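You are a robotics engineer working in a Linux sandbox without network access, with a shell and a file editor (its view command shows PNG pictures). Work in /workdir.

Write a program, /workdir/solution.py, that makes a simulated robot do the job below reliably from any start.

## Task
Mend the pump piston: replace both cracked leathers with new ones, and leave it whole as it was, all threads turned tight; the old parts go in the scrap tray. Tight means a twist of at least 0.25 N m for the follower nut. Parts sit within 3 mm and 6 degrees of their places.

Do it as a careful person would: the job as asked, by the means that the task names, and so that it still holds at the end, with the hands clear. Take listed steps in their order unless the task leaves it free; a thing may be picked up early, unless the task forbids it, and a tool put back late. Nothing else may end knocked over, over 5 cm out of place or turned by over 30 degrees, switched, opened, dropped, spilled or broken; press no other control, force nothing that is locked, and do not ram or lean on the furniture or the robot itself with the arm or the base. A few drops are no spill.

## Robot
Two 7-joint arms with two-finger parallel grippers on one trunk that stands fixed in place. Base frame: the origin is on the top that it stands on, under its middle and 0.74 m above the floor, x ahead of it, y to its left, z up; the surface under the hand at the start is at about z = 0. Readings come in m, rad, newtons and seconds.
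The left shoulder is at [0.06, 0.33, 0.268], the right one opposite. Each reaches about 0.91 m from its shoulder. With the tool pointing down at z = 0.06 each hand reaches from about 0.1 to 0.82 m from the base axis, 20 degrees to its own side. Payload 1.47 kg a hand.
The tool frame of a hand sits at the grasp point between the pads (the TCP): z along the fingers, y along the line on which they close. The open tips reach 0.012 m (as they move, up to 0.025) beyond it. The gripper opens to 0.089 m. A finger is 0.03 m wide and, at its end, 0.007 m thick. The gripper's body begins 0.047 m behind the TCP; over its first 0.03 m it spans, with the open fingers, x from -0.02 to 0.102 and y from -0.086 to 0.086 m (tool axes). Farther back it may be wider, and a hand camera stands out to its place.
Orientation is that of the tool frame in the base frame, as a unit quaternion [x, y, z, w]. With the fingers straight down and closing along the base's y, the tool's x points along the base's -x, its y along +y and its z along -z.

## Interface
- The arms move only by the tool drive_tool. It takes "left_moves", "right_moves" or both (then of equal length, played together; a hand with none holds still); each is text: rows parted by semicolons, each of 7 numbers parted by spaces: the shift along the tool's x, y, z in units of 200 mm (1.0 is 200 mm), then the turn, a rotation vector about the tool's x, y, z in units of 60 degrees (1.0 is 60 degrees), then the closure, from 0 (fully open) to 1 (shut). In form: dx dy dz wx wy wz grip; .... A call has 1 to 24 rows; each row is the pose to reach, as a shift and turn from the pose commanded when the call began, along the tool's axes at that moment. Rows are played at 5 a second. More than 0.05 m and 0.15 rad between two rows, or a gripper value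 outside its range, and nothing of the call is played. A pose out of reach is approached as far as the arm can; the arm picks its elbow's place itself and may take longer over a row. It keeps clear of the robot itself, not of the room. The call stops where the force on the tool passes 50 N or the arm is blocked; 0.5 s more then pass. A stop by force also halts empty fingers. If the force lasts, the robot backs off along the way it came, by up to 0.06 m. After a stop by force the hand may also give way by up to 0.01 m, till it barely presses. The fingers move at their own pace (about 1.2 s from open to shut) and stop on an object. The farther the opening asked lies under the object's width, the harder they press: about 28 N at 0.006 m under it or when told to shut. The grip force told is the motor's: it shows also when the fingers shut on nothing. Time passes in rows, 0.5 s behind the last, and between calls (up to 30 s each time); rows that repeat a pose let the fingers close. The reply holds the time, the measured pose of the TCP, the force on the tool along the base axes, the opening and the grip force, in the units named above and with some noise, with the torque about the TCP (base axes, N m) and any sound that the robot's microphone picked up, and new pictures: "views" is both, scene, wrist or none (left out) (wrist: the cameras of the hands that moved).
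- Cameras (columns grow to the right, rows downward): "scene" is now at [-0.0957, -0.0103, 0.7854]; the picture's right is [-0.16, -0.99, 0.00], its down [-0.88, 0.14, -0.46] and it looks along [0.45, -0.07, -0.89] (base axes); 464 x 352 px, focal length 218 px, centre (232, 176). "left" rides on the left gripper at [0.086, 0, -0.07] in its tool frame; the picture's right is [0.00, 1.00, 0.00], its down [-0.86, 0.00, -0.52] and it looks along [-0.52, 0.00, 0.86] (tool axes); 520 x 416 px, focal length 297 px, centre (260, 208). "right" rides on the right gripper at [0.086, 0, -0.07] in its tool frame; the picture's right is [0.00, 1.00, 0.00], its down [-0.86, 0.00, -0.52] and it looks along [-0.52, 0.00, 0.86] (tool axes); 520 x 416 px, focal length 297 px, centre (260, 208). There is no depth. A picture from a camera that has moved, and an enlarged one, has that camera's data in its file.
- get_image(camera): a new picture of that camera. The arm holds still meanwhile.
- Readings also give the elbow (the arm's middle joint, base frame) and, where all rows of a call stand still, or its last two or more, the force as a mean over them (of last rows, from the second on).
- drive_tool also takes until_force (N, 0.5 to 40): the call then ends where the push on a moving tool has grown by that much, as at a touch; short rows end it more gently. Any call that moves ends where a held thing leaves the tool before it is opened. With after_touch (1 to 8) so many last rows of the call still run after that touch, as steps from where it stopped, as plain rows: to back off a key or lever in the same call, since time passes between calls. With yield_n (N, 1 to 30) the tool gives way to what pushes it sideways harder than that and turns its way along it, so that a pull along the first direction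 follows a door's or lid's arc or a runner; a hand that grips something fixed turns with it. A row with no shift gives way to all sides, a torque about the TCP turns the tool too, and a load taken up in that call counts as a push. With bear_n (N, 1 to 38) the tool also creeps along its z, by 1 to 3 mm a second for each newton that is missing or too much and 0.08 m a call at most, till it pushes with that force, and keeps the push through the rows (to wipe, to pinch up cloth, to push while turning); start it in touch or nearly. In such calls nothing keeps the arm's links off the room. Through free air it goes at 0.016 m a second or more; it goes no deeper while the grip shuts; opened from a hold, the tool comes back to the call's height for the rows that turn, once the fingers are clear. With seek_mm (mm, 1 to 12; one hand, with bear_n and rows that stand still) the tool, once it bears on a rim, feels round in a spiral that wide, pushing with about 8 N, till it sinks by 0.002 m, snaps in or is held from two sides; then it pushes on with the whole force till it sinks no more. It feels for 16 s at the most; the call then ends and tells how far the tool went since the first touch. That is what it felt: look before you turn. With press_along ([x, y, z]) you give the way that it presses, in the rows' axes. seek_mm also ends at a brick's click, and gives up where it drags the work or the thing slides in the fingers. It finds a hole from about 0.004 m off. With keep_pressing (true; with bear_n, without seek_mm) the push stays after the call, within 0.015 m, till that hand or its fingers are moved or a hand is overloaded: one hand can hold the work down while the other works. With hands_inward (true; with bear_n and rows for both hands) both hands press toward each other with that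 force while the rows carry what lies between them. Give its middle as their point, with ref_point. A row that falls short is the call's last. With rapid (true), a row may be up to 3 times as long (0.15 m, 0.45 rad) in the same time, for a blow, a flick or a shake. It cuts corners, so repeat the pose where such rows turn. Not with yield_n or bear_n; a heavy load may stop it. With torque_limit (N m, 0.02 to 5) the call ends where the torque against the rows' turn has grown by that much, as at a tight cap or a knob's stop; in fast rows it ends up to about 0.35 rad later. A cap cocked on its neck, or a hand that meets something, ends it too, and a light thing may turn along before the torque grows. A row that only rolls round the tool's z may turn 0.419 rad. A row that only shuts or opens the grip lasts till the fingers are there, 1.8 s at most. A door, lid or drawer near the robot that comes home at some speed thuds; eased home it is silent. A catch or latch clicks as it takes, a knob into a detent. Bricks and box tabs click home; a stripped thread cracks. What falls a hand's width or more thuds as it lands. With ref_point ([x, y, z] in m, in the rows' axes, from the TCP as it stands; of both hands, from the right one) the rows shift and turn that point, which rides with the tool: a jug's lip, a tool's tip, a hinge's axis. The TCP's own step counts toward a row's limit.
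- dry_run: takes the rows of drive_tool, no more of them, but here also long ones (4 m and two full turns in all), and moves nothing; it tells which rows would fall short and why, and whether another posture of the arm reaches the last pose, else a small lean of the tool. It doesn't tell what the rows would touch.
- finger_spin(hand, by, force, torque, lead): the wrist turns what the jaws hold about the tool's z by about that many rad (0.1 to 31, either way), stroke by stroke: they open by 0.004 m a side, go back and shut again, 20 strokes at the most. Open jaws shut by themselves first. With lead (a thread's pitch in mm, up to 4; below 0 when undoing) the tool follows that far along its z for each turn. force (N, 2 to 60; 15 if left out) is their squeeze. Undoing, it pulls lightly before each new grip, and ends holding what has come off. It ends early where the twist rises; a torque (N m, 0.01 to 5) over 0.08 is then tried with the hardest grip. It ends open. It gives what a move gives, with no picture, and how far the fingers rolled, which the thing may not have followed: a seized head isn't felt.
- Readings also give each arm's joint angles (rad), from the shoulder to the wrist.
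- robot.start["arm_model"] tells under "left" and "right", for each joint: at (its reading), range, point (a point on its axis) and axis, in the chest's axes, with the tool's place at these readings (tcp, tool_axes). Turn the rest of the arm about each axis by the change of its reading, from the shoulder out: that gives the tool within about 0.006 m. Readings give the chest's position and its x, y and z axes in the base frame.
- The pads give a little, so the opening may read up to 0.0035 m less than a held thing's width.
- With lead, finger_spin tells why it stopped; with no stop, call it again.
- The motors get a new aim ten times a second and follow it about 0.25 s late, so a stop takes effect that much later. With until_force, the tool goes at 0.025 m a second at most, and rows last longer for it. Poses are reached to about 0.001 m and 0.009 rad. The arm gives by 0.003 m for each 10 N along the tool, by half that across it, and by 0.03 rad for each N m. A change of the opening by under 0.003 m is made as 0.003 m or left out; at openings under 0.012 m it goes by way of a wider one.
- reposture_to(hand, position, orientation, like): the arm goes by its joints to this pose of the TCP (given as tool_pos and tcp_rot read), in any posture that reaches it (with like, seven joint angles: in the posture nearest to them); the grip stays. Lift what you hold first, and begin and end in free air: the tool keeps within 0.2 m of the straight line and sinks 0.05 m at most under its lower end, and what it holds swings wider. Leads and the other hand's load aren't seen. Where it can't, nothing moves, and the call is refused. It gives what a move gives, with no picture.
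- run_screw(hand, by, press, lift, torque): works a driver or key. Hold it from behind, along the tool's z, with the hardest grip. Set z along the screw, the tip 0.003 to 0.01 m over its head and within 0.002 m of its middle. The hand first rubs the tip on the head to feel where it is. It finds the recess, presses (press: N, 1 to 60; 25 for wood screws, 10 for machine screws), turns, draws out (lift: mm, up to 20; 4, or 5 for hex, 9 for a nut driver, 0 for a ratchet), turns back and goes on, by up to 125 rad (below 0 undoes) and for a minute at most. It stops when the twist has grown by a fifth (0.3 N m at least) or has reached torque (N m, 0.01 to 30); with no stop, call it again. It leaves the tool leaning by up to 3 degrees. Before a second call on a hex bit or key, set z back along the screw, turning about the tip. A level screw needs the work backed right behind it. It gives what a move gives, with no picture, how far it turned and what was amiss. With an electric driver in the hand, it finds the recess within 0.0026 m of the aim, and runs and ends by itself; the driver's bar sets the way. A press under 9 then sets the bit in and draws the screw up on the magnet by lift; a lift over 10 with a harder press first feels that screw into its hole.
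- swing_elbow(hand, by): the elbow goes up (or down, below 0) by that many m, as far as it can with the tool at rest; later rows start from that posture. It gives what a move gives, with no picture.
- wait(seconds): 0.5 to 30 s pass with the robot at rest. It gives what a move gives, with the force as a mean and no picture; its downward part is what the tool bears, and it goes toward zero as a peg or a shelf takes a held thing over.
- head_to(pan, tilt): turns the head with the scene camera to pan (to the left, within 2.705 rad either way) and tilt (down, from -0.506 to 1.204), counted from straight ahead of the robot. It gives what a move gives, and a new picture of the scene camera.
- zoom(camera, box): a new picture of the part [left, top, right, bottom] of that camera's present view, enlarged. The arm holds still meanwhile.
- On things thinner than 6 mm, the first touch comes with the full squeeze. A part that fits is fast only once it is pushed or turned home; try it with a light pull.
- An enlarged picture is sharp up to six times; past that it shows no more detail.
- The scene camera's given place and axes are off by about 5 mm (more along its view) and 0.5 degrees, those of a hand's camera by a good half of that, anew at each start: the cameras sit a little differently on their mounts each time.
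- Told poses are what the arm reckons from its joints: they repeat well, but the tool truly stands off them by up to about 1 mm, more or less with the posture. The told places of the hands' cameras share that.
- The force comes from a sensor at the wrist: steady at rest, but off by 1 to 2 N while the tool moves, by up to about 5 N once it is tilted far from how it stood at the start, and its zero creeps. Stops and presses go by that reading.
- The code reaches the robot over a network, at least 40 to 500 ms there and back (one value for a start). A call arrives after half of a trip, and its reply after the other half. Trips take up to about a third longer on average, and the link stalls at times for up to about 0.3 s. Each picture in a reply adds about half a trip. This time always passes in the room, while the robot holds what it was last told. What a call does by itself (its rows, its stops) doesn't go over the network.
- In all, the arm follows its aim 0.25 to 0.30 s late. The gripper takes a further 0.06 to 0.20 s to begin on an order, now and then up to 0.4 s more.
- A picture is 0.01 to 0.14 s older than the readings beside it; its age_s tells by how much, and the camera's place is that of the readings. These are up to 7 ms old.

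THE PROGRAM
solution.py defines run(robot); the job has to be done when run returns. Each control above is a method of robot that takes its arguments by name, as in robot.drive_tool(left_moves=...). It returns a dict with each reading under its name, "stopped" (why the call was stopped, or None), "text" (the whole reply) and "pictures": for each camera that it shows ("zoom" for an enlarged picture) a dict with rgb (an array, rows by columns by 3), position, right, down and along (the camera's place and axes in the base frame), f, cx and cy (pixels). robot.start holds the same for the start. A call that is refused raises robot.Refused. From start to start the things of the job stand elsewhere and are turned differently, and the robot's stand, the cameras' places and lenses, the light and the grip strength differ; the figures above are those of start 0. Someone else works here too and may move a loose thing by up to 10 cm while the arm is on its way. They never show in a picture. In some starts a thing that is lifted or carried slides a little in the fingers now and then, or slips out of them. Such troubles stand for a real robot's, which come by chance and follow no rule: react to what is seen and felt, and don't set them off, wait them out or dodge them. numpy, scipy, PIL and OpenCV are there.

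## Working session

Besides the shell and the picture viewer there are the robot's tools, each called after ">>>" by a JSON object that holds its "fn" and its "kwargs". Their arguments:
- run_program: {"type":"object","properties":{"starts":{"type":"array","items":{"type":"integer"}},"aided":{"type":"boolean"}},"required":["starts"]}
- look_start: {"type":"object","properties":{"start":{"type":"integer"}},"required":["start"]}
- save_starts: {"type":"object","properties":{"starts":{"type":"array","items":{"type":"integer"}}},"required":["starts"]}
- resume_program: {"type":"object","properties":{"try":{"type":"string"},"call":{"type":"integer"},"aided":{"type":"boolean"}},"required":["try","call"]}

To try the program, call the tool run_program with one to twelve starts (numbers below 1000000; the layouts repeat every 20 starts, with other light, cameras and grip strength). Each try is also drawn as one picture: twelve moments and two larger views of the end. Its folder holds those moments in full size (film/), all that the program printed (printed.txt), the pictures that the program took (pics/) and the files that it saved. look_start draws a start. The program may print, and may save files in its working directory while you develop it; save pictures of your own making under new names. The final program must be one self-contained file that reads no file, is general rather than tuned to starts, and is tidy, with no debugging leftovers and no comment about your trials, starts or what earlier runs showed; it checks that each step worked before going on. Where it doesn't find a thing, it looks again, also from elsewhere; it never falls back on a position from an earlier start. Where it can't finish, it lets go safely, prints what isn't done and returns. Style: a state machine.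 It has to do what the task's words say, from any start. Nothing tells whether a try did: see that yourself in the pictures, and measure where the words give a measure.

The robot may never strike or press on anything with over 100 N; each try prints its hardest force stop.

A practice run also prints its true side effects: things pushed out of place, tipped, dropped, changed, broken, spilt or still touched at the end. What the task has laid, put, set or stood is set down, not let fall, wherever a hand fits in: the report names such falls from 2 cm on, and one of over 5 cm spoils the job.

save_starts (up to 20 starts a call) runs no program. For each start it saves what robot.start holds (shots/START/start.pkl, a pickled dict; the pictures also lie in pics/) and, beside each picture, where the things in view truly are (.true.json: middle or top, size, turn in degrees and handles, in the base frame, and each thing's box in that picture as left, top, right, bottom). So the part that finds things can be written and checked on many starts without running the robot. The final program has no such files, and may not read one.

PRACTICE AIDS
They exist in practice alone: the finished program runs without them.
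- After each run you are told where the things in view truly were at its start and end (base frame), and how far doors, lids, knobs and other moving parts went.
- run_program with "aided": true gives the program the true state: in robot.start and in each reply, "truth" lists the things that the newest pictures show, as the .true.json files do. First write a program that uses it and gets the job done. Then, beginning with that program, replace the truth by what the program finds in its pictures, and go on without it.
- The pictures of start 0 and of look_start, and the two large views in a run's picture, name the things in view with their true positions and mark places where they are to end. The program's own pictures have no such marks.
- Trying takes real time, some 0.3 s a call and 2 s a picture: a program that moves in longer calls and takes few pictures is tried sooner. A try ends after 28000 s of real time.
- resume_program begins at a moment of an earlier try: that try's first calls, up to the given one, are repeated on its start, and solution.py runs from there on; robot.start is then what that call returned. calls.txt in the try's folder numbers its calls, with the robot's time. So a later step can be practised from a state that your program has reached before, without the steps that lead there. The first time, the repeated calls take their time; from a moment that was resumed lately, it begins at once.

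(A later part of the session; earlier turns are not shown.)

View /workdir/pics/m.png

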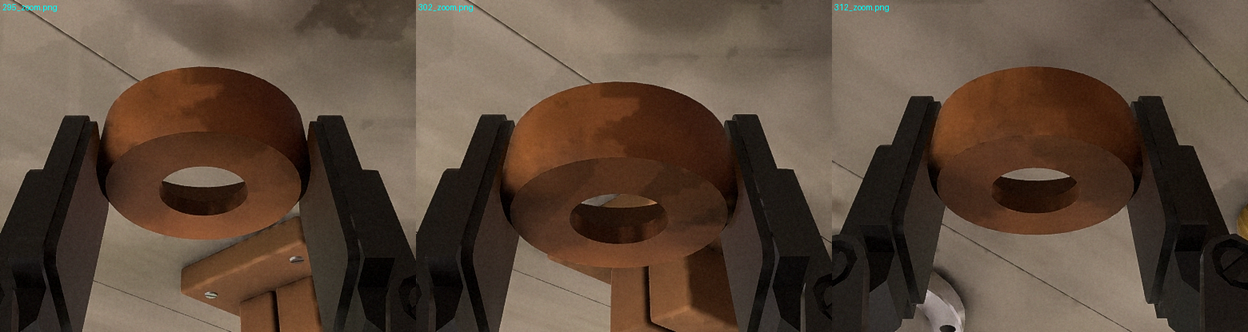

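```bash
cd /workdir && python3 an.py 041 | cut -c1-140 | grep -v "041_start100\b.*did not come" | awk '!s[$0]++' | head -90
```

```text
041_start100 spins 3 y 0.03..0.12  real 359 s
     #59 p12 lay_aside follower nut: held 0.6 0.1 13.2 t-0.1
     lay_aside follower nut: #60 p12 drive_tool stopped in row 7 (right hand): the held thing left the tool
     lay_aside follower nut: #60 p12 TROUBLE the follower nut has left the fingers ['lay_aside', 'set_down', 'check_hold']
     fetch spacer: #190 p38 drive_tool stopped in row 4 (right hand): the held thing left the tool
     fetch spacer: #190 p38 TROUBLE stopped in row 4 (right hand): the held thing left the tool ['fetch', 'move']
     #221 p47 thread_on spacer: held -0.5 0.1 2.7 t-2.5
     thread_on upper new leather: #248 p53 drive_tool heard: thud | stopped in row 7 (right hand): the held thing left the tool
     thread_on upper new leather: #248 p53 TROUBLE stopped in row 7 (right hand): the held thing left the tool ['thread_on', 'travel', 'foll
     recover upper new leather: #249 p53 drive_tool stopped in row 1 (right hand): the held thing left the tool
     #269 p60 fetch upper new leather: held -0.6 0.1 12.2 t-11.0
     #269 p60 fetch upper new leather: weak 0.29 measure_held
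     #275 p62 lay_aside upper new leather: held 3.0 0.1 0.8 t-11.4
     #275 p62 lay_aside upper new leather: weak 0.17 measure_held
     lay_aside upper new leather: #277 p62 TROUBLE the upper new leather did not come to rest where it should ['lay_aside', 'set_down']
     #285 p64 lay_aside upper new leather: held 3.1 0.1 0.8 t-11.5
     #285 p64 lay_aside upper new leather: weak 0.29 measure_held
     lay_aside upper new leather: #298 p64 TROUBLE the upper new leather did not come to rest where it should ['lay_aside', 'set_down']
     #305 p66 lay_aside upper new leather: held 3.0 0.1 0.8 t-11.4
     #305 p66 lay_aside upper new leather: weak 0.3 measure_held
     lay_aside upper new leather: #318 p66 TROUBLE the upper new leather did not come to rest where it should ['lay_aside', 'set_down']
     #325 p68 lay_aside upper new leather: held 3.0 0.1 0.8 t-11.4
     #325 p68 lay_aside upper new leather: weak 0.28 measure_held
     lay_aside upper new leather: #338 p68 TROUBLE the upper new leather did not come to rest where it should ['lay_aside', 'set_down']
     #345 p70 lay_aside upper new leather: held 3.1 0.1 0.8 t-11.4
     #345 p70 lay_aside upper new leather: weak 0.3 measure_held
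     lay_aside upper new leather: #358 p70 TROUBLE the upper new leather did not come to rest where it should ['lay_aside', 'set_down']
041_start101 spins 4 y -0.06..0.23  real 385 s
     lay_aside follower nut: #47 p9 drive_tool heard: thud | stopped in row 19 (right hand): the held thing left the tool
     lay_aside follower nut: #47 p9 TROUBLE stopped in row 19 (right hand): the held thing left the tool ['lay_aside', 'follow', 'move']
     #100 p19 lay_aside spacer: weak 0.54 measure_held
     fetch spacer: #164 p38 TROUBLE the spacer is not where it was ['fetch', 'sight_loose']
     #192 p44 thread_on spacer: weak 0.54 measure_held
     #199 p45 thread_on spacer: held 1.0 0.1 2.4 t-2.4
     #220 p51 thread_on upper new leather: held 0.2 0.1 6.2 t0.5
     thread_on upper new leather: #222 p51 drive_tool stopped in row 8 (right hand): TOUCH
     thread_on upper new leather: #223 p51 drive_tool the right tool went since the first touch: [-0.0009, -0.0001, -0.0097] | stopped in ro
     #224 p52 thread_on upper new leather: held 0.2 0.1 6.3 t0.3
     #241 p58 fetch follower nut: held -0.5 0.1 13.6 t-11.4
     lay_aside follower nut: #243 p58 drive_tool heard: thud | stopped in row 7 (right hand): the held thing left the tool
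     lay_aside follower nut: #243 p58 TROUBLE stopped in row 7 (right hand): the held thing left the tool ['lay_aside', 'follow', 'move']
     #264 p65 fetch follower nut: held 0.3 0.1 14.3 t-11.6
     lay_aside follower nut: #267 p65 drive_tool heard: thud | stopped in row 13 (right hand): the held thing left the tool
     lay_aside follower nut: #267 p65 TROUBLE stopped in row 13 (right hand): the held thing left the tool ['lay_aside', 'follow', 'move']
     #289 p72 fetch follower nut: held -0.1 0.1 13.8 t-11.5
     #295 p74 lay_aside follower nut: held -0.5 -0.1 14.1 t-11.0
     fetch follower nut: #312 p78 drive_tool stopped in row 4 (right hand): the held thing left the tool
     fetch follower nut: #312 p78 TROUBLE stopped in row 4 (right hand): the held thing left the tool ['fetch', 'move']
     fetch follower nut: #334 p84 drive_tool stopped in row 4 (right hand): the held thing left the tool
     fetch follower nut: #334 p84 TROUBLE stopped in row 4 (right hand): the held thing left the tool ['fetch', 'move']
041_start102 spins 5 y 0.05..0.14  real 300 s
     #173 p38 fetch spacer: weak 0.49 measure_held
     #178 p39 thread_on spacer: held 2.1 0.1 2.0 t0.4
041_start103 spins 4 y -0.21..-0.07  real 325 s
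     lay_aside follower nut: #46 p9 drive_tool heard: thud | stopped in row 20 (right hand): the held thing left the tool
     lay_aside follower nut: #46 p9 TROUBLE stopped in row 20 (right hand): the held thing left the tool ['lay_aside', 'follow', 'move']
     thread_on spacer: #173 p35 drive_tool stopped in row 6 (right hand): the held thing left the tool
     thread_on spacer: #173 p35 TROUBLE stopped in row 6 (right hand): the held thing left the tool ['thread_on', 'travel', 'follow', 'move'
     #197 p42 fetch spacer: held -1.1 -0.2 6.3 t-11.7
     #203 p44 lay_aside spacer: held -1.1 -0.2 6.1 t-12.0
041_start104 spins 4 y 0.07..0.16  real 280 s
     #147 p31 thread_on lower new leather: held -0.1 0.1 6.3 t-0.1
     #154 p32 thread_on lower new leather: held -0.0 0.1 6.3 t-0.3
041_start105 spins 4 y 0.26..0.39  real 326 s
     unscrew: #43 p8 drive_tool stopped in row 5 (right hand): the held thing left the tool
     unscrew: #43 p8 TROUBLE stopped in row 5 (right hand): the held thing left the tool ['unscrew', 'lift_off', 'move']
     #50 p9 search: weak 0.14 sight_on_piston
     #101 p20 lay_aside spacer: weak 0.54 measure_held
     #175 p37 fetch spacer: weak 0.55 measure_held
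     thread_on spacer: #177 p37 drive_tool heard: thud | stopped in row 6 (right hand): the held thing left the tool
     thread_on spacer: #177 p37 TROUBLE stopped in row 6 (right hand): the held thing left the tool ['thread_on', 'travel', 'follow', 'move'
     #204 p45 thread_on spacer: weak 0.55 measure_held
     #211 p46 thread_on spacer: held -0.3 0.3 2.9 t-2.6
     thread_on upper new leather: #241 p53 drive_tool stopped in row 6 (right hand): TOUCH
     thread_on upper new leather: #242 p53 drive_tool the right tool went since the first touch: [-0.0007, -0.0013, -0.0148] | stopped in ro
     fetch follower nut: #256 p58 TROUBLE the follower nut has moved ['fetch']
041_start106 spins 5 y -0.15..-0.04  real 308 s
     #72 p16 lay_aside follower nut: held 0.5 -0.1 12.9 t-0.3
     #110 p23 pull_off: weak 0.54 measure_held
     #115 p25 lay_aside spacer: weak 0.51 measure_held
     #187 p41 fetch spacer: weak 0.51 measure_held
     #192 p42 thread_on spacer: weak 0.55 measure_held
     #199 p43 thread_on spacer: weak 0.5 measure_held
041_start107 spins 4 y 0.11..0.27  real 281 s
     #180 p37 fetch spacer: weak 0.54 measure_held
041_start108 spins 5 y -0.20..-0.06  real 317 s
     #194 p38 thread_on spacer: held 0.3 -0.1 3.6 t-2.1
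041_start109 spins 6 y -0.15..0.03  real 332 s
     #191 p39 thread_on spacer: weak 0.54 measure_held
```

```bash
cd /workdir && ls && wc -l src/*.py && cat src/e_bench.py
```

```text
an.py
build.py
dev.py
dl.sh
drop.py
dv.py
e1.py
e2.py
e3.py
e4.py
ed.py
explore_old.py
lg.sh
lib.py
lint.py
main.py
mk.py
mont.py
off.py
pics
pk.py
pv.py
runs
shots
solution.py
src
src_v1
src_v2
src_v3
start0
t1.py
t10.py
t11.py
t12.py
t13.py
t14.py
t15.py
t16.py
t17.py
t18.py
t19.py
t2.py
t3.py
t4.py
t5.py
t6.py
t7.py
t8.py
t9.py
tab.py
vt.py
x1.py
   62 src/a_head.py
  297 src/b_vision.py
   96 src/c_find.py
  301 src/d_arm.py
  270 src/e_bench.py
  636 src/f_job.py
 1662 total


# ------------------------------------------------------------------ what is known of the table

@dataclass(eq=False)
class Part:
    name: str
    shape: Shape                # as it lies
    tint: object                # how like its own colour a pixel is
    grip_depth: float           # of the finger tips under its top face
    scrap: bool = False
    missing: bool = False
    fallen: bool = False        # it may lie in any way
    top: np.ndarray = None      # middle of the top face, where it was last seen
    axis: tuple = (0, 0, 1)     # stands out of the top face
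    doubted: list = field(default_factory=list)     # places at which it was thought to be, and could not be taken

    @property
    def width(self):
        return 2 * self.shape.radius

    @property
    def centre(self):
        return self.top - self.shape.height / 2 * np.array(self.axis)

    @property
    def is_leather(self):
        return self.shape in (LEATHER, UPTURNED)

    @property
    def shapes(self):
        """The shapes that it can show."""
        return (LEATHER, UPTURNED) if self.is_leather else (self.shape,)

    def doubt(self):
        self.doubted.append(self.centre)
        self.missing = True

    def is_ruled_out(self, place):
        return sum(np.linalg.norm(place - other) < 0.03 for other in self.doubted) > 1

    def stand_at(self, top):
        self.top, self.axis, self.missing, self.fallen = top, UP, False, False

    def turn_over(self):
        """Count the other face as the top one."""
        self.top, self.axis = 2 * self.centre - self.top, -self.axis
        self.shape = {LEATHER: UPTURNED, UPTURNED: LEATHER}.get(self.shape, self.shape)

    def face_for(self, turn):
        """The face that a hand turned so takes as the top one, as its middle and its axis."""
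        if not self.is_leather and turn.apply([0.6, 0, -0.8]) @ self.axis < 0:
            return 2 * self.centre - self.top, -self.axis
        return self.top, self.axis

    def gripping(self, yaw, lean=0.0):
        """The pose at which the fingers take it across its width."""
        turn = pointing_down(yaw, lean)
        top, axis = self.face_for(turn)
        fingers = turn.apply(UP)
        sideways = fingers - (fingers @ axis) * axis
        depth = self.grip_depth - 0.015 * np.linalg.norm(sideways) - 3 * MM * (axis[2] < 0.99)
        return Pose(top - depth * axis + 0.010 * sideways - tip_length(self.width) * fingers, turn)

    def grips(self):
        """The ways to take it: the jaws close across its axis, and the hand can set it level afterwards."""
        for lean, yaw in itertools.product(LEANS + (0.5, -0.5, -0.65) * self.fallen, YAWS):
            turn = pointing_down(yaw, lean)
            x, y, z = turn.inv().apply(self.face_for(turn)[1])
            slant = np.arctan2(x, -z)
            if abs(y) < 0.2 and -0.5 < slant < 1.2:
                yield abs(slant) + 2 * abs(y), yaw, lean, self.gripping(yaw, lean)


class Bench:
    """The things on the table, as far as the pictures have shown them."""

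    def __init__(self):
        self.leaflet = self.tray = self.plate = self.stud = None
        both = ('lower', 'upper')
        self.old = [Part(f'{which} cracked leather', LEATHER, dark, 14 * MM, scrap=True) for which in both]
        self.new = [Part(f'{which} new leather', LEATHER, orange, 13.5 * MM, missing=True) for which in both]
        self.spacer = Part('spacer', SPACER, grey, 21 * MM)
        self.nut = Part('follower nut', NUT, brass, 13 * MM)
        self.parts = [*self.old, *self.new, self.spacer, self.nut]
        self.stack = [self.old[0], self.spacer, self.old[1], self.nut]
        self.mended = [self.new[0], self.spacer, self.new[1], self.nut]
        self.held = None
        self.scrapped = []

    @property
    def stripped(self):
        return not any(part.scrap for part in self.stack)

    @property
    def stack_top(self):
        return self.stack[-1].top[2] if self.stack else SEATS[0]

    def lost(self):
        return next((part for part in self.parts if part.missing), None)

    def lose(self, part, near):
        part.top, part.axis, part.missing, part.fallen = np.append(near[:2], part.shape.height), UP, True, True
        self.held = None
        for parts in (self.stack, self.scrapped):
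            if part in parts:
                parts.remove(part)

    def loose(self):
        return [part for part in self.parts if part is not self.held and part not in self.stack and not part.missing]

    def place_piston(self, x, y, yaw):
        self.plate, self.stud = Placing(x, y, yaw), np.array([x, y, STUD_TOP])
        for part, seat in zip(self.stack, SEATS):
            part.stand_at(self.on_axis(seat))

    def on_axis(self, z):
        return np.array([self.stud[0], self.stud[1], z])

    def next_seat(self, part):
        """The height of a part's top face when it has been slid on: the nut stays on top of the thread."""
        return SEATS[len(self.stack)] + (6 * MM if part is self.nut else 0.0)

    def round_stud(self, shape, top):
        """The shape as it looks at that place: on the piston the stud hides some of it."""
        on_piston = np.linalg.norm(top[:2] - self.stud[:2]) < 5 * MM
        return replace(shape, post=STUD_TOP - top[2]) if on_piston else shape

    def floor_at(self, point):
        in_tray = np.all(np.abs(self.tray.to_own(point)[:2]) < (0.08, 0.055))
        return TRAY_FLOOR if in_tray else 0.0

    def is_open_table(self, point):
        """Whether a part can lie there within the work's reach: not under the robot, nor behind the leaflet."""
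        behind = self.leaflet and self.leaflet.to_own(point)[0] > 0.1
        return point[0] > 0 and room_to_robot(point) > 0.09 and np.linalg.norm(point[:2] - self.stud[:2]) < 0.5 \
            and not behind

    def clearance(self, points, apart_from=None):
        """How near these points come to anything that stands on the table."""
        distances = [post_distance(points, part.centre, part.shape.radius + 4 * MM * part.fallen,
                                   part.centre[2] + part.shape.radius if part.fallen else part.top[2])
                     for part in self.loose() if part is not apart_from]
        if self.plate:
            distances += [box_distance(points, self.plate, 0.140, 0.080, 0.012),
                          box_distance(points, self.plate, 0.090, 0.058, 0.045),
                          post_distance(points, self.stud, 0.026, self.stack_top),
                          post_distance(points, self.stud, 0.015, STUD_TOP)]
        if self.tray:
            for way in (1, -1):
                distances += [box_distance(points, self.tray, 0.160, 0.005, 0.028, (0, way * 0.0525)),
                              box_distance(points, self.tray, 0.005, 0.110, 0.028, (way * 0.0775, 0))]
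        if self.leaflet:
            x, _, z = self.leaflet.to_own(points).T
            before_sheet = 0.42 * z - 0.9 * x
            from_stand = box_distance(points, self.leaflet, 0.2, 0.42, 0.268, (0.1, 0))
            distances.append(np.maximum(before_sheet, from_stand) - 0.008)
        else:
            distances.append(points[:, 2] - 0.27)
        return min(distance.min() for distance in distances)

    def sheet_mask(self, view):
        """Zero where the leaflet is in the picture: its drawings are no parts."""
        return view.mask_without(*[self.leaflet.to_base(LEAFLET_SHEET)] if self.leaflet else [])

    def table_mask(self, view):
        """Zero where the piston in its clamp, the robot's trunk or its fingers are in the picture."""
        clamp = self.plate.to_base(PLATE_TOP + level_outline(0.140, 0.080, 0.0) + level_outline(0.090, 0.058, 0.045))
        column = [*disc(self.on_axis(0.045), 0.026), *disc(self.on_axis(self.stack_top), 0.026), *disc(self.stud, 0.01)]
        return view.mask_without(clamp, column, TRUNK, *view.fingers)

    def find_leaflet(self, view):
        found = fit_outline(view, white(view.colour), LEAFLET_SHEET, Placing(0.35, 0, 0), 0.4, 1.4, 0.02)
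        if found.score > 0.3:
            self.leaflet = found

    def find_tray(self, view):
        start, reach = (self.tray, 0.13) if self.tray else (Placing(0.3, 0, 0), 0.6)
        found = fit_outline(view, green(view.colour), TRAY_RIM, start, reach, np.pi / 2, 0.016)
        floor = found.to_base(np.mgrid[-0.07:0.07:9j, -0.045:0.045:7j, 0.02:0.02:1j].reshape(3, -1).T)
        if found.score < 0.45 or view.sample(green(view.colour), floor).mean() < 0.45:
            return False
        found.yaw = start.yaw + wrap(2 * (found.yaw - start.yaw)) / 2
        for part in self.scrapped:
            part.top = found.to_base(self.tray.to_own(part.top))
        self.tray = found
        return True

    def find_piston(self, view):
        plate = fit_outline(view, orange(view.colour) * self.sheet_mask(view), PLATE_TOP,
                            Placing(0.3, 0, 0), 0.5, np.pi / 2, 0.012)
        nuts = self.rings(view, NUT_ON_STUD, brass, SEATS[-1], (plate.x, plate.y), 0.03) if plate.score > 0.35 else []
        if nuts:
            self.place_piston(*nuts[0].top[:2], plate.yaw)

    def rings(self, view, shape, tint, z, around, reach):
        """The level rings of one kind that a picture shows, the clearest first."""
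        fits = [fit_ring(view, shape, place, UP, sliding(3 * MM))
                for place in Overhead(view, z, around, reach, self.sheet_mask(view)).rings(shape, tint)]
        return sorted((fit for fit in fits if is_like(fit, tint)), key=lambda fit: -fit.support)

    def is_taken(self, point, part):
        """Whether another loose part is known to lie there."""
        return any(np.linalg.norm(point[:2] - other.centre[:2]) < 0.025 for other in self.loose()
                   if other is not part and (other.tint is part.tint or part.fallen))

    def find_level(self, view, part, around, reach):
        """Look for a part that lies level on the table: at its last place, else round the one given."""
        if not part.missing:
            fit = fit_ring(view, part.shape, part.top, UP, sliding(12 * MM))
            if is_like(fit, part.tint):
                part.top = fit.top
                return True
        for fit in self.rings(view, part.shape, part.tint, part.shape.height, around, reach):
            if not self.is_taken(fit.top, part) and np.linalg.norm(fit.top[:2] - self.stud[:2]) > 0.03:
                part.stand_at(fit.top)
                return True
        return False

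    def tinted(self, view, part):
        """How like the part each pixel on the table is."""
        colour = cv2.GaussianBlur(view.colour, (0, 0), 1.2)
        return part.tint(colour) * unlike_table(colour) * self.table_mask(view)

    def likely_places(self, view, part, around, reach):
        """Where a part that may lie in any way could have its centre, with the support that a fit needs there."""
        patches = Overhead(view, 0.014, around, reach, self.sheet_mask(view)).patches(self.tinted(view, part))
        places = [(part.centre, 0.45)] * (not part.missing) + [(place, 0.55) for place in patches]
        return [(place, needed) for place, needed in places if self.is_open_table(place) and view.shows(place)
                and not self.is_taken(place, part) and not part.is_ruled_out(place)][:5]

    def find_tumbled(self, view, part, place, needed):
        """Look in a close picture for a part that may lie in any way."""
        fit = fit_tumbled(view, part.shapes, place, self.tinted(view, part))
        if not is_sure(fit, part.tint, needed) or self.is_taken(fit.top, part):
            return False
        hang = max(depth * fit.axis[2] + radius * np.hypot(*fit.axis[:2]) for radius, depth in fit.shape.outer)
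        above = fit.top[2] - hang - self.floor_at(fit.top)
        sight = fit.top - view.position
        part.top = fit.top - sight * above / sight[2] if above < 0.012 else fit.top
        part.shape, part.axis, part.missing, part.fallen = fit.shape, fit.axis, False, True
        if part.axis[2] < {LEATHER: -0.35, UPTURNED: 0.35}.get(part.shape, 0.0):
            part.turn_over()
        return True

    def is_in_tray(self, view, part):
        return self.floor_at(part.top) > 0 and green(view.sample(view.colour, disc(part.top, 0.022))).mean() < 0.5


def room_to_robot(point):
    return np.linalg.norm(point[:2] - ROBOT_FEET, axis=1).min()


def is_like(fit, tint):
    return fit.support > 0.5 and tint(fit.colour).mean() > 0.5


def is_sure(fit, tint, needed):
    """Whether a fit has the support needed; more is needed where glare or shade hides the colour."""
    return fit.support > needed + 0.15 * (tint(fit.colour).mean() < 0.4)


def is_bare(view, spot):
    colour = view.sample(view.colour, disc(spot, 0.04))
    return np.mean(np.abs(colour[:, 1:]).max(1) > 0.13) < 0.04 and np.mean(dark(colour)) < 0.3


def disc(middle, radius):
    x, y = np.mgrid[-1:1:13j, -1:1:13j].reshape(2, -1)
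    return middle + radius * np.stack([x, y, 0 * x], -1)[np.hypot(x, y) <= 1]
```

```bash
cd /workdir && cat src/f_job.py
```

```text
# ------------------------------------------------------------------ the job

APPROACH = 0.07         # from this height over its goal the hand goes straight down
LEEWAY = 6 * MM         # a goal has to be in reach this far to each side
MOST_STEPS, MOST_REPEATS = 150, 5           # the job is given up after so many states, or the same trouble so often


class Job:
    """The state machine. Each state does one step and checks it; what is known picks the next."""

    def __init__(self, robot):
        self.robot = robot
        self.arms = [Arm(robot, 'right'), Arm(robot, 'left')]
        self.arm = self.holder = None               # the arm that works on the piston, the arm that holds a part
        self.home_yaw = 0.0
        self.bench = Bench()
        self.held_top = self.held_axis = None       # the held part in the tool frame
        self.crooked = False                        # it cannot be made out how that part lies
        self.calibrated = self.tight = self.inspected = False

    def run(self):
        state, troubles = self.survey, Counter()
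        for _ in range(MOST_STEPS):
            try:
                state = state() or self.next_state()
            except (Trouble, self.robot.Refused) as trouble:
                print(f'{state.__name__}: {trouble}')
                state = self.regroup if isinstance(trouble, OutOfReach) else self.recover
                troubles[str(trouble)] += 1
            if state is None or MOST_REPEATS in troubles.values():
                break
        self.finish()

    def next_state(self):
        bench = self.bench
        if self.arm is None:
            return self.survey
        if not self.calibrated:
            return self.calibrate
        if bench.held:
            if bench.held.scrap:
                return self.scrap
            if bench.held.shape is UPTURNED and self.held_well():
                return self.turn_over
            return self.thread_on if bench.stripped and self.holder is self.arm and self.held_well() else self.lay_aside
        if bench.lost():
            return self.search
        if self.wanted():
            return self.fetch
        if not bench.stripped:
            return self.unscrew if bench.stack[-1] is bench.nut else self.pull_off
        if not self.tight:
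            return self.tighten
        return None if self.inspected else self.inspect

    def wanted(self):
        """The loose part that has to be picked up next, if any."""
        bench = self.bench
        for part in bench.old:
            if part not in bench.stack and part not in bench.scrapped:
                return part
        return bench.mended[len(bench.stack)] if bench.stripped and len(bench.stack) < len(SEATS) else None

    # ---- ways for the hand

    def route(self, arm, goal, *then):
        """A clear way up, across and down to goal that the arm can follow, and on to the poses after it."""
        points = hand_points(arm.gap)
        start = arm.pose
        hub = np.array([0.3, (start.position[1] + goal.position[1]) / 2, 0.0])
        for detour in (False, True):
            for height in TRAVEL_HEIGHTS:
                level = max(height, goal.position[2])
                across = [Pose(hub + level * UP, goal.turn)] * detour + [goal.at_height(level)]
                route = [start.at_height(max(level, start.position[2])), *across]
                swept = arm.sweep(route[0], route[1:], 0.025)
                if self.bench.clearance(np.concatenate([pose.to_base(points) for pose in swept])) > 0.025:
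                    if arm.can_follow([*route, goal, *then]):
                        return [*route, goal]
                    break
        return None

    def follow(self, arm, route):
        """Go along a route; far from the work, where things may stand that are not known, by touch."""
        for pose in route:
            if not arm.pose.is_near(pose, 3 * MM, 0.02):
                far = self.bench.plate and np.linalg.norm(pose.position[:2] - self.bench.stud[:2]) > 0.5
                arm.move(pose, **{'until_force': 15} if far else {})
                self.check_hold()

    def travel(self, arm, goal):
        self.make_way_for(arm)
        route = self.route(arm, goal)
        if route is None:
            raise OutOfReach('no way leads there')
        self.follow(arm, route)

    def make_way_for(self, arm):
        for other in self.arms:
            if other is not arm:
                other.park()
        if arm and (arm.parked or abs(arm.joints[2]) > 0.9) and not self.bench.held:
            arm.straighten()

    def options(self, arm, poses, gap, apart_from=None):
        """Of the poses (as lopsidedness, yaw, lean, pose), those at which the hand has room, the handiest first."""
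        points, options = hand_points(gap), []
        for lopsided, yaw, lean, pose in poses:
            hand = pose.to_base(points)
            room = min(self.bench.clearance(hand + rise * UP, apart_from) for rise in (0.0, APPROACH))
            wrist = abs(arm.wrist_at(pose))
            if room > 4 * MM and hand[:, 2].min() > 0 and wrist < 2.8:
                cost = 0.3 * abs(wrap(yaw - self.home_yaw)) + 10 * lopsided + 120 * max(0.0, 0.022 - room) \
                    + 2 * max(0.0, wrist - 2.2) + 3 * sum(pose.is_near(goal, 0.25, 0.4) for goal in arm.missed)
                options.append((cost, yaw, lean, pose))
        return sorted(options, key=lambda option: option[0])

    def plan(self, arm, options):
        """The first option that the arm can reach: its yaw, its lean and the way to above it."""
        for _, yaw, lean, pose in options:
            square = [Pose(pose.position + LEEWAY * np.array([x, y, -0.7]), pose.turn)
                      for x, y in ((1, 1), (1, -1), (-1, -1), (-1, 1))]
            route = self.route(arm, pose.raised(APPROACH), *square, pose, pose.at_height(TRAVEL_HEIGHTS[0]))
            if route:
                return yaw, lean, route
        return None

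    def carrying(self, top, yaw, lean=0.0):
        """The pose at which the held part has its top face there, level but for the lean."""
        turn = pointing_down(yaw)
        turn = tilt_onto(turn.apply(self.held_axis), UP) * turn * Rotation.from_euler('y', lean)
        return Pose(top - turn.apply(self.held_top), turn).raised(self.bench.held.shape.radius * abs(np.sin(lean)))

    def placings(self, spot, yaws):
        """The ways to set the held part down on a spot."""
        top = spot + self.bench.held.shape.height * UP
        return ((abs(lean), yaw, lean, self.carrying(top, yaw, lean)) for lean in LEANS[:3] for yaw in yaws)

    def over_piston(self, z):
        return Pose(self.bench.on_axis(z), pointing_down(self.home_yaw))

    # ---- holding

    def grip(self, arm, part):
        arm.shut()
        if abs(arm.gap - part.width) > 4 * MM:
            if part in self.bench.stack:
                self.bench.lose(part, part.top)
            elif part is not self.bench.held:
                part.doubt()
            raise Trouble(f'the fingers did not close on the {part.name}')
        self.take_hold(arm, part)

    def take_hold(self, arm, part):
        top, axis = part.face_for(arm.pose.turn)
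        self.bench.held, self.holder, self.crooked = part, arm, False
        self.held_top = arm.pose.to_tool(top) * [1, 0, 1]
        self.held_axis = unit(arm.pose.turn.inv().apply(axis) * [1, 0, 1])
        arm.closure = 1.0

    def has_dropped(self):
        return self.bench.held and self.holder.gap < self.bench.held.width - 8 * MM

    def check_hold(self):
        if self.has_dropped():
            raise Trouble(f'the {self.bench.held.name} has left the fingers')

    def measure_held(self):
        """See how the part lies in the fingers."""
        arm, part = self.holder, self.bench.held
        view = arm.look_closely(arm.pose.to_base(self.held_top - 6 * MM * self.held_axis))
        top, axis = arm.pose.to_base(self.held_top), arm.pose.turn.apply(self.held_axis)
        shapes = part.shapes if part.fallen else [part.shape]
        x, y, z = arm.pose.turn.as_matrix().T
        for reach in (1, 3):
            freedoms = [shift(x, reach * 5 * MM), shift(y, MM), shift(z, reach * 4 * MM, 1.3 * MM),
                        tilt(y, reach * 0.15)]
            fits = {shape: fit_ring(view, self.bench.round_stud(shape, top), top, axis, freedoms) for shape in shapes}
            shape, fit = max(fits.items(), key=lambda item: item[1].support)
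            self.crooked = fit.support < 0.42
            if not self.crooked:
                part.shape = shape
                self.held_top, self.held_axis = arm.pose.to_tool(fit.top), arm.pose.turn.inv().apply(fit.axis)
                return
        arm.shut()
        self.check_hold()

    def held_well(self):
        part = self.bench.held
        depth = tip_length(part.width) - self.held_top[2]
        return not self.crooked and self.held_axis[2] < -np.cos(0.12) and abs(self.held_top[0]) < 7 * MM \
            and abs(depth - part.grip_depth) < 5.5 * MM

    def let_go(self):
        arm, part = self.holder, self.bench.held
        part.stand_at(arm.pose.to_base(self.held_top))
        arm.open_to(arm.gap + 9 * MM)
        self.bench.held = None

    def set_down(self, spot, yaw, lean):
        """Lower the held part till it stands on that spot, let go and draw back."""
        arm, part = self.holder, self.bench.held
        top = spot + part.shape.height * UP
        self.follow(arm, [self.carrying(top + 0.045 * UP, yaw, lean)])
        self.measure_held()
        goal = self.carrying(top, yaw, lean)
        stopped = arm.glide(goal.raised(8 * MM), 5 * MM, until_force=4) \
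            or arm.glide(goal.raised(-12 * MM), 2 * MM, until_force=2)
        self.check_hold()
        if not stopped or arm.pose.position[2] - goal.position[2] > (0.03 if self.crooked else 7 * MM):
            raise Trouble(f'the {part.name} did not come to rest where it should')
        self.let_go()
        if self.crooked:
            self.bench.lose(part, spot)
            raise Trouble(f'the {part.name} lay crooked in the fingers and has to be taken anew')
        part.top[2] = top[2]
        arm.move(arm.pose.raised(APPROACH), 0.015)

    # ---- looking

    def head_views(self, around):
        """The head's picture and enlarged parts of it, each with the means to enlarge a spot."""
        self.make_way_for(None)
        head = View(self.robot.head_to(pan=0.0, tilt=1.1)['pictures']['scene']).balance(around)

        def enlarge(point, half=0.05):
            view = View(self.robot.zoom(camera='scene', box=head.box_round(point, half))['pictures']['zoom'])
            view.colour -= head.table
            return view

        yield head, enlarge
        for side in (0, 0.25, -0.25):
            yield enlarge(np.array([around[0], around[1] + side, 0.03]), 0.27), enlarge

    def hand_views(self, around):
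        """A hand's pictures from above one place after another, each with the means to enlarge a spot."""
        for ahead, side in ((0, 0), (-0.12, 0.12), (0.12, -0.12), (-0.12, -0.2), (0, 0.25), (0, -0.45), (0, 0.45)):
            place = np.array([max(around[0] + ahead, 0.18), around[1] + side, 0.36])
            arm = self.arms[int(place[1] > 0.3)]
            self.make_way_for(arm)
            route = self.route(arm, Pose(place, pointing_down(arm.outward * np.pi / 2, 0.5)))
            if route:
                self.follow(arm, route)
                arm.open_to(FULL_GAP)
                yield arm.look(), partial(arm.look_closely, half=0.05)

    def views(self, around):
        return (view for view, _ in itertools.chain(self.head_views(around), self.hand_views(around)))

    def find_loose(self, part, view, enlarge, around, reach):
        bench = self.bench
        if not part.fallen and bench.find_level(view, part, around, reach):
            return True
        return any(bench.find_tumbled(enlarge(place), part, place, needed)
                   for place, needed in bench.likely_places(view, part, around, reach))

    def sight_loose(self, arm, part):
        """Look at a loose part. Returns how far it lies from where it was thought to be."""
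        before = part.centre
        if not arm.lens.shows(arm.pose.to_tool(before)):
            return 0.0
        if not self.find_loose(part, arm.look(), arm.look_closely, before, 0.14):
            part.doubt()
            raise Trouble(f'the {part.name} is not where it was')
        return np.linalg.norm(part.centre - before)

    def sight_on_piston(self, part, z, reach):
        """Look for a part on the stud near that height, and measure how high it stands."""
        top = self.bench.on_axis(z)
        view = self.arm.look_closely(top)
        fit = fit_ring(view, self.bench.round_stud(part.shape, top), top, UP, [*sliding(MM), shift(UP, reach)])
        off = fit.top - top
        if not is_sure(fit, part.tint, 0.47) or np.hypot(off[0], off[1]) > 3 * MM or abs(off[2]) > reach + MM:
            return False
        part.stand_at(self.bench.on_axis(fit.top[2]))
        return True

    def sight_nut(self):
        nut = self.bench.nut
        if not self.sight_on_piston(nut, nut.top[2], 0.012):
            self.bench.lose(nut, nut.top)
            raise Trouble('the nut is not seen on the piston')

    # ---- states: getting ready

    def survey(self):
        """Find the leaflet, the piston, the tray and the new leathers, and choose the arm."""
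        bench, middle = self.bench, np.array([0.27, 0.0, 0.0])
        for view in self.views(middle):
            if not bench.leaflet:
                bench.find_leaflet(view)
            if not bench.tray:
                bench.find_tray(view)
            if not view.shows_parts:
                continue
            if not bench.plate:
                bench.find_piston(view)
            for part in bench.new:
                if bench.plate and part.missing:
                    bench.find_level(view, part, bench.stud, 0.55)
            if bench.tray and bench.plate and not bench.lost():
                break
        else:
            raise Trouble('the piston, the tray or a new leather is not found')
        for arm, turn in itertools.product(self.arms, (1.6, 2.2, 1.0)):
            self.make_way_for(arm)
            self.home_yaw = arm.outward * turn
            if self.route(arm, self.over_piston(TRAVEL_HEIGHTS[0]), self.over_piston(0.11)):
                self.arm = arm
                return
        raise OutOfReach('no arm reaches the piston')

    def calibrate(self):
        """Look at the nut from several sides to learn where the stud stands and how the hand's camera sits."""
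        bench, arm = self.bench, self.arm
        arm.open_to(FULL_GAP)
        nut, sightings = bench.on_axis(SEATS[-1]), []
        for z, yaw in ((0.27, 0.0), (0.19, 1.5), (0.19, -1.5), (0.19, 0.0)):
            goal = Pose(np.array([nut[0], nut[1], z]), pointing_down(self.home_yaw + yaw))
            if not sightings:
                self.travel(arm, goal)
                arm.look()
            elif arm.can_follow([goal]):
                arm.move(goal)
            view = arm.look_closely(nut, 0.045)
            freedoms = [*sliding(0.012 if sightings else 0.02), shift(UP, 6 * MM, 2 * MM)]
            fit = fit_ring(view, NUT_ON_STUD, nut, UP, freedoms)
            if fit.support < 0.6:
                self.arm = bench.plate = None
                raise Trouble('the nut is not seen on the piston')
            nut = nut if sightings else fit.top
            sightings.append((view.position, view.axes, view.axes @ (fit.top - view.position)))

        def misfit(unknowns):
            error, top = unknowns[:6], np.append(unknowns[6:], SEATS[-1])
            seen = [position + local @ axes for *told, local in sightings for position, axes in [remount(*told, error)]]
            return np.array([*(seen - top).ravel() / (0.25 * MM), *error[:3] / (4 * MM), *error[3:] / 0.006])

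        solution = least_squares(misfit, np.append(np.zeros(6), nut[:2]), x_scale=MM)
        if np.abs(solution.fun).max() > 5:
            raise Trouble('the looks at the nut disagree')
        arm.mount_error = solution.x[:6]
        bench.place_piston(*solution.x[6:], bench.plate.yaw)
        self.calibrated = True

    # ---- states: taking the piston apart

    def reach_round(self, part):
        """Bring the open fingers down round a part on the piston."""
        arm = self.arm
        goal = part.gripping(self.home_yaw)
        if np.linalg.norm(goal.position - arm.pose.position) < 0.012 and arm.gap > part.width + 6 * MM:
            arm.open_to(part.width + 0.016)
            arm.move(goal)
        else:
            self.travel(arm, self.over_piston(0.195))
            arm.open_to(part.width + 0.016)
            arm.move(goal, 5 * MM, until_force=5)
        arm.settle(goal)

    def unscrew(self):
        """Turn the nut off its thread and lift it."""
        arm, nut = self.arm, self.bench.nut
        for _ in range(5):
            self.reach_round(nut)
            if 'come off' in arm.spin(by=-31, force=30, lead=-1.4):
                break
            self.sight_nut()
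        else:
            raise Trouble('the nut does not come off')
        nut.top = arm.pose.to_base([0, 0, tip_length(nut.width) - nut.grip_depth])
        self.take_hold(arm, nut)
        self.lift_off()

    def pull_off(self):
        """Lift the top leather or the spacer off the stud."""
        part = self.bench.stack[-1]
        self.reach_round(part)
        self.grip(self.arm, part)
        self.lift_off()

    def lift_off(self):
        arm, part = self.arm, self.bench.stack.pop()
        rise = STUD_TOP + 6 * MM + part.shape.height - part.top[2]
        arm.move(arm.pose.raised(max(rise, 5 * MM)), 5 * MM, until_force=15)
        self.check_hold()
        arm.move(arm.pose.at_height(TRAVEL_HEIGHTS[0]), 0.02)
        self.measure_held()

    def free_spots(self):
        """Places on the table near the piston with room for the held part and the hand, the handiest first."""
        bench, part, spots = self.bench, self.bench.held, []
        for radius, angle in itertools.product((0.13, 0.16, 0.19, 0.22), YAWS):
            spot = bench.on_axis(0.0) + radius * np.array([np.cos(angle), np.sin(angle), 0.0])
            room, robot_room = bench.clearance(spot[None]), room_to_robot(spot)
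            if room > 0.05 and robot_room > 0.14 and spot[0] > 0.1 and not bench.floor_at(spot):
                options = self.options(self.holder, self.placings(spot, YAWS[::3]), part.width + 0.016)
                if options:
                    cost = options[0][0] + 4 * radius + 20 * max(0.0, 0.085 - room) + 10 * max(0.0, 0.22 - robot_room)
                    spots.append((cost, spot, options))
        return [entry[1:] for entry in sorted(spots, key=lambda entry: entry[0])]

    def lay_aside(self):
        """Set the held part down on a bare spot: to keep it for later, or to take it anew."""
        arm, part = self.holder, self.bench.held
        covered = []
        for spot, options in self.free_spots()[:20]:
            plan = all(np.linalg.norm(spot - other) > 0.05 for other in covered) and self.plan(arm, options[:3])
            if plan:
                yaw, lean, route = plan
                self.follow(arm, route[:-1])
                if is_bare(arm.look(), spot):
                    self.set_down(spot, yaw, lean)
                    self.sight_loose(arm, part)
                    return
                covered.append(spot)
        raise OutOfReach(f'there is no free spot for the {part.name}')

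    def scrap(self):
        """Set a cracked leather down in the free half of the tray."""
        bench, arm, part = self.bench, self.holder, self.bench.held
        for _ in range(4):
            before = bench.tray
            slots = [before.to_base([way * 0.036, 0, TRAY_FLOOR]) for way in (1, -1)]
            spot = max(slots, key=lambda slot: bench.clearance(slot[None] + 0.04 * UP)
                       - 0.01 * np.linalg.norm(slot - bench.stud))
            plan = self.plan(arm, self.options(arm, self.placings(spot, YAWS), part.width + 9 * MM))
            if plan is None:
                if arm is not self.arm or not self.held_well():
                    return self.lay_aside
                raise OutOfReach('the tray is out of reach')
            yaw, lean, route = plan
            self.follow(arm, route[:-1])
            if not bench.find_tray(arm.look()):
                self.search_tray()
            elif np.linalg.norm(bench.tray.to_own(spot) - before.to_own(spot)) < 5 * MM:
                break
        else:
            raise Trouble('the tray does not stay in its place')
        self.set_down(spot, yaw, lean)
        bench.scrapped.append(part)
        if not bench.is_in_tray(arm.look(), part):
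            bench.lose(part, part.top)

    def search_tray(self):
        if not any(self.bench.find_tray(view) for view in self.views(self.bench.tray.to_base(np.zeros(3)))):
            raise Trouble('the tray is not found')

    # ---- states: building it up

    def hover_over(self, arm, part):
        """Bring the open hand over a loose part. Returns the yaw and lean to take it with, or None if out of reach."""
        gap = part.width + 0.014
        self.make_way_for(arm)
        for _ in range(4):
            plan = self.plan(arm, self.options(arm, part.grips(), gap, part))
            if plan is None:
                return None
            yaw, lean, route = plan
            self.follow(arm, route[:-1])
            arm.open_to(gap)
            shape = part.shape
            if self.sight_loose(arm, part) < LEEWAY and part.shape is shape:
                return yaw, lean
        raise Trouble(f'the {part.name} does not stay in its place')

    def fetch(self):
        """Pick a loose part up, looking at it again on the way down."""
        part = self.wanted()
        for arm in sorted(self.arms, key=lambda each: each.distance_to(part.top) - 0.45 * (each is self.arm)):
            grip = self.hover_over(arm, part)
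            if grip:
                break
        else:
            part.doubt()
            raise OutOfReach(f'no hand reaches the {part.name}')
        gently = {'step': 5 * MM, 'until_force': 4}
        for height in (APPROACH, 0.0):
            arm.move(part.gripping(*grip).raised(height), **gently if part.fallen or not height else {})
            if (height or not part.fallen) and self.sight_loose(arm, part) > 5 * MM:
                raise Trouble(f'the {part.name} has moved')
        arm.settle(part.gripping(*grip), 0.6 * MM)
        self.grip(arm, part)
        arm.move(arm.pose.raised(0.04), 0.01, **{'until_force': 15} if part.fallen else {})
        self.measure_held()

    def turn_over(self):
        """Hand a leather that lies cup up to the other hand, which takes it from the opposite side."""
        giver, part = self.holder, self.bench.held
        taker = next(arm for arm in self.arms if arm is not giver)
        level = pointing_down(giver.outward * np.pi / 2, np.pi / 2)
        giver.straighten()
        self.follow(giver, [Pose(np.array([0.30, 0.02 * giver.outward, 0.42]), level)])
        self.measure_held()
        if self.crooked:
            return
        part.top, part.axis = giver.pose.to_base(self.held_top), giver.pose.turn.apply(self.held_axis)
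        across = unit(np.cross(giver.pose.turn.apply([0, 1, 0]), part.axis))
        turn = Rotation.from_matrix(np.transpose([np.cross(across, part.axis), across, part.axis]))
        if turn.apply([1, 0, 0])[0] < 0:
            turn = turn * Rotation.from_euler('z', np.pi)
        beyond = part.shape.height - part.grip_depth + tip_length(part.width)
        taking = Pose(part.top - beyond * part.axis, turn)
        taker.open_to(part.width + 0.016)
        taker.straighten()
        try:
            taker.move(Pose(taking.to_base([0, 0, -0.08]), turn))
            taker.move(taking, 4 * MM, until_force=4)
            taker.settle(taking, 0.6 * MM)
            part.turn_over()
            self.grip(taker, part)
            giver.open_to(FULL_GAP)
        finally:
            if self.holder is giver:
                part.shape = UPTURNED
                taker.open_to(FULL_GAP)
            for arm in (taker, giver):
                arm.glide(Pose(arm.pose.to_base([0, 0, -0.05]), arm.pose.turn), 0.01)
        giver.park()
        taker.straighten()
        self.measure_held()

    def thread_on(self):
        """Slide the held part down the stud onto its seat."""
        bench, arm, part = self.bench, self.arm, self.bench.held
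        self.travel(arm, self.carrying(bench.on_axis(STUD_TOP + part.shape.height + 0.012), self.home_yaw))
        self.measure_held()
        if not self.held_well():
            return
        seat = bench.next_seat(part)
        mouth = STUD_TOP + part.shape.inner[-1][1] + 2.5 * MM
        start = self.carrying(bench.on_axis(mouth), self.home_yaw)
        arm.move(start, 5 * MM, until_force=6)
        arm.settle(start)
        stopped = arm.glide(arm.pose.raised(seat - mouth), 2.25 * MM, until_force=12)
        self.check_hold()
        if stopped and arm.pose.to_base(self.held_top)[2] > seat + 2 * MM:
            arm.drive([arm.pose] * 4, bear_n=8, seek_mm=3)
        self.measure_held()
        if self.crooked or abs(arm.pose.to_base(self.held_top)[2] - seat) > 2.5 * MM:
            raise Trouble(f'the {part.name} does not go down onto its seat')
        self.let_go()
        part.stand_at(bench.on_axis(part.top[2]))
        if part is not bench.nut:
            arm.move(arm.pose.at_height(0.2), 0.015)
            if not self.sight_on_piston(part, seat, 6 * MM):
                bench.lose(part, part.top)
                raise Trouble(f'the {part.name} is not seen on its seat')
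        bench.stack.append(part)

    def tighten(self):
        """Run the nut down its thread till the twist is there, and see that it sits on the leather."""
        arm, nut = self.arm, self.bench.nut
        for _ in range(5):
            self.reach_round(nut)
            stopped = arm.spin(by=31, force=30, lead=1.5, torque=TIGHTEN_TO)
            self.sight_nut()
            if 'torque asked for' in stopped:
                if abs(nut.top[2] - SEATS[-1]) > 1.5 * MM:
                    print('The nut binds above its seat and is set on anew.')
                    return self.unscrew
                self.tight = True
                return None
        raise Trouble('the nut does not get tight')

    def inspect(self):
        """A last look with the hands clear: the cracked leathers have to lie in the tray."""
        bench = self.bench
        self.arm.draw_back()
        around = bench.tray.to_base(np.zeros(3))
        view = next((view for view in self.views(around) if view.shows_parts and bench.find_tray(view)), None)
        if view is None:
            raise Trouble('the tray is not found')
        for part in bench.old:
            if not bench.is_in_tray(view, part):
                bench.lose(part, part.top)
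        self.inspected = not bench.lost()

    # ---- states: when something has gone wrong

    def recover(self):
        """Get the hands clear, and note a part that has left the fingers."""
        bench = self.bench
        if bench.held:
            self.holder.shut()
        if self.has_dropped():
            bench.lose(bench.held, self.holder.pose.position)
        for arm in self.arms:
            if not arm.parked:
                if not (bench.held and arm is self.holder):
                    arm.open_to(max(arm.gap + 6 * MM, 0.06))
                arm.draw_back()

    def regroup(self):
        """Get the hands clear and start again from upright postures."""
        self.recover()
        for arm in self.arms:
            if not arm.parked:
                arm.straighten()

    def search(self):
        """Find a part that has fallen or has been moved: round the stud, perched on its top, or on the table."""
        bench, part = self.bench, self.bench.lost()
        around = part.top
        if part.fallen and len(bench.stack) < len(SEATS) and np.linalg.norm(around[:2] - bench.stud[:2]) < 0.06:
            self.travel(self.arm, self.over_piston(0.2))
            if self.sight_on_piston(part, bench.next_seat(part), 6 * MM):
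                bench.stack.append(part)
                return None if part is bench.nut else self.pull_off
            if bench.find_tumbled(self.arm.look_closely(bench.stud, 0.05), part, bench.stud, 0.55):
                return None
        near, wide = self.hand_views(around), self.head_views(around)
        for view, enlarge in itertools.chain(itertools.islice(near, 1), wide, near):
            if view.shows_parts and self.find_loose(part, view, enlarge, view.aim, 0.45):
                return None
        raise Trouble(f'the {part.name} is not found')

    def finish(self):
        """Set down what is still in hand, take the hands away and say how things stand."""
        bench = self.bench
        if bench.held:
            self.holder.glide(self.holder.pose.at_height(0.0), 5 * MM, until_force=4)
            self.let_go()
        for arm in self.arms:
            arm.draw_back()
        self.make_way_for(None)
        undone = [f'the {part.name} is not in the scrap tray' for part in bench.old if part not in bench.scrapped]
        undone += [f'the {part.name} is not on the piston' for part in bench.mended if part not in bench.stack]
        undone += ['the nut is not turned tight'] * (not self.tight)
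        print('Not done: ' + '; '.join(undone) + '.' if undone else 'The piston is mended and the nut is tight.')


def run(robot):
    Job(robot).run()
```

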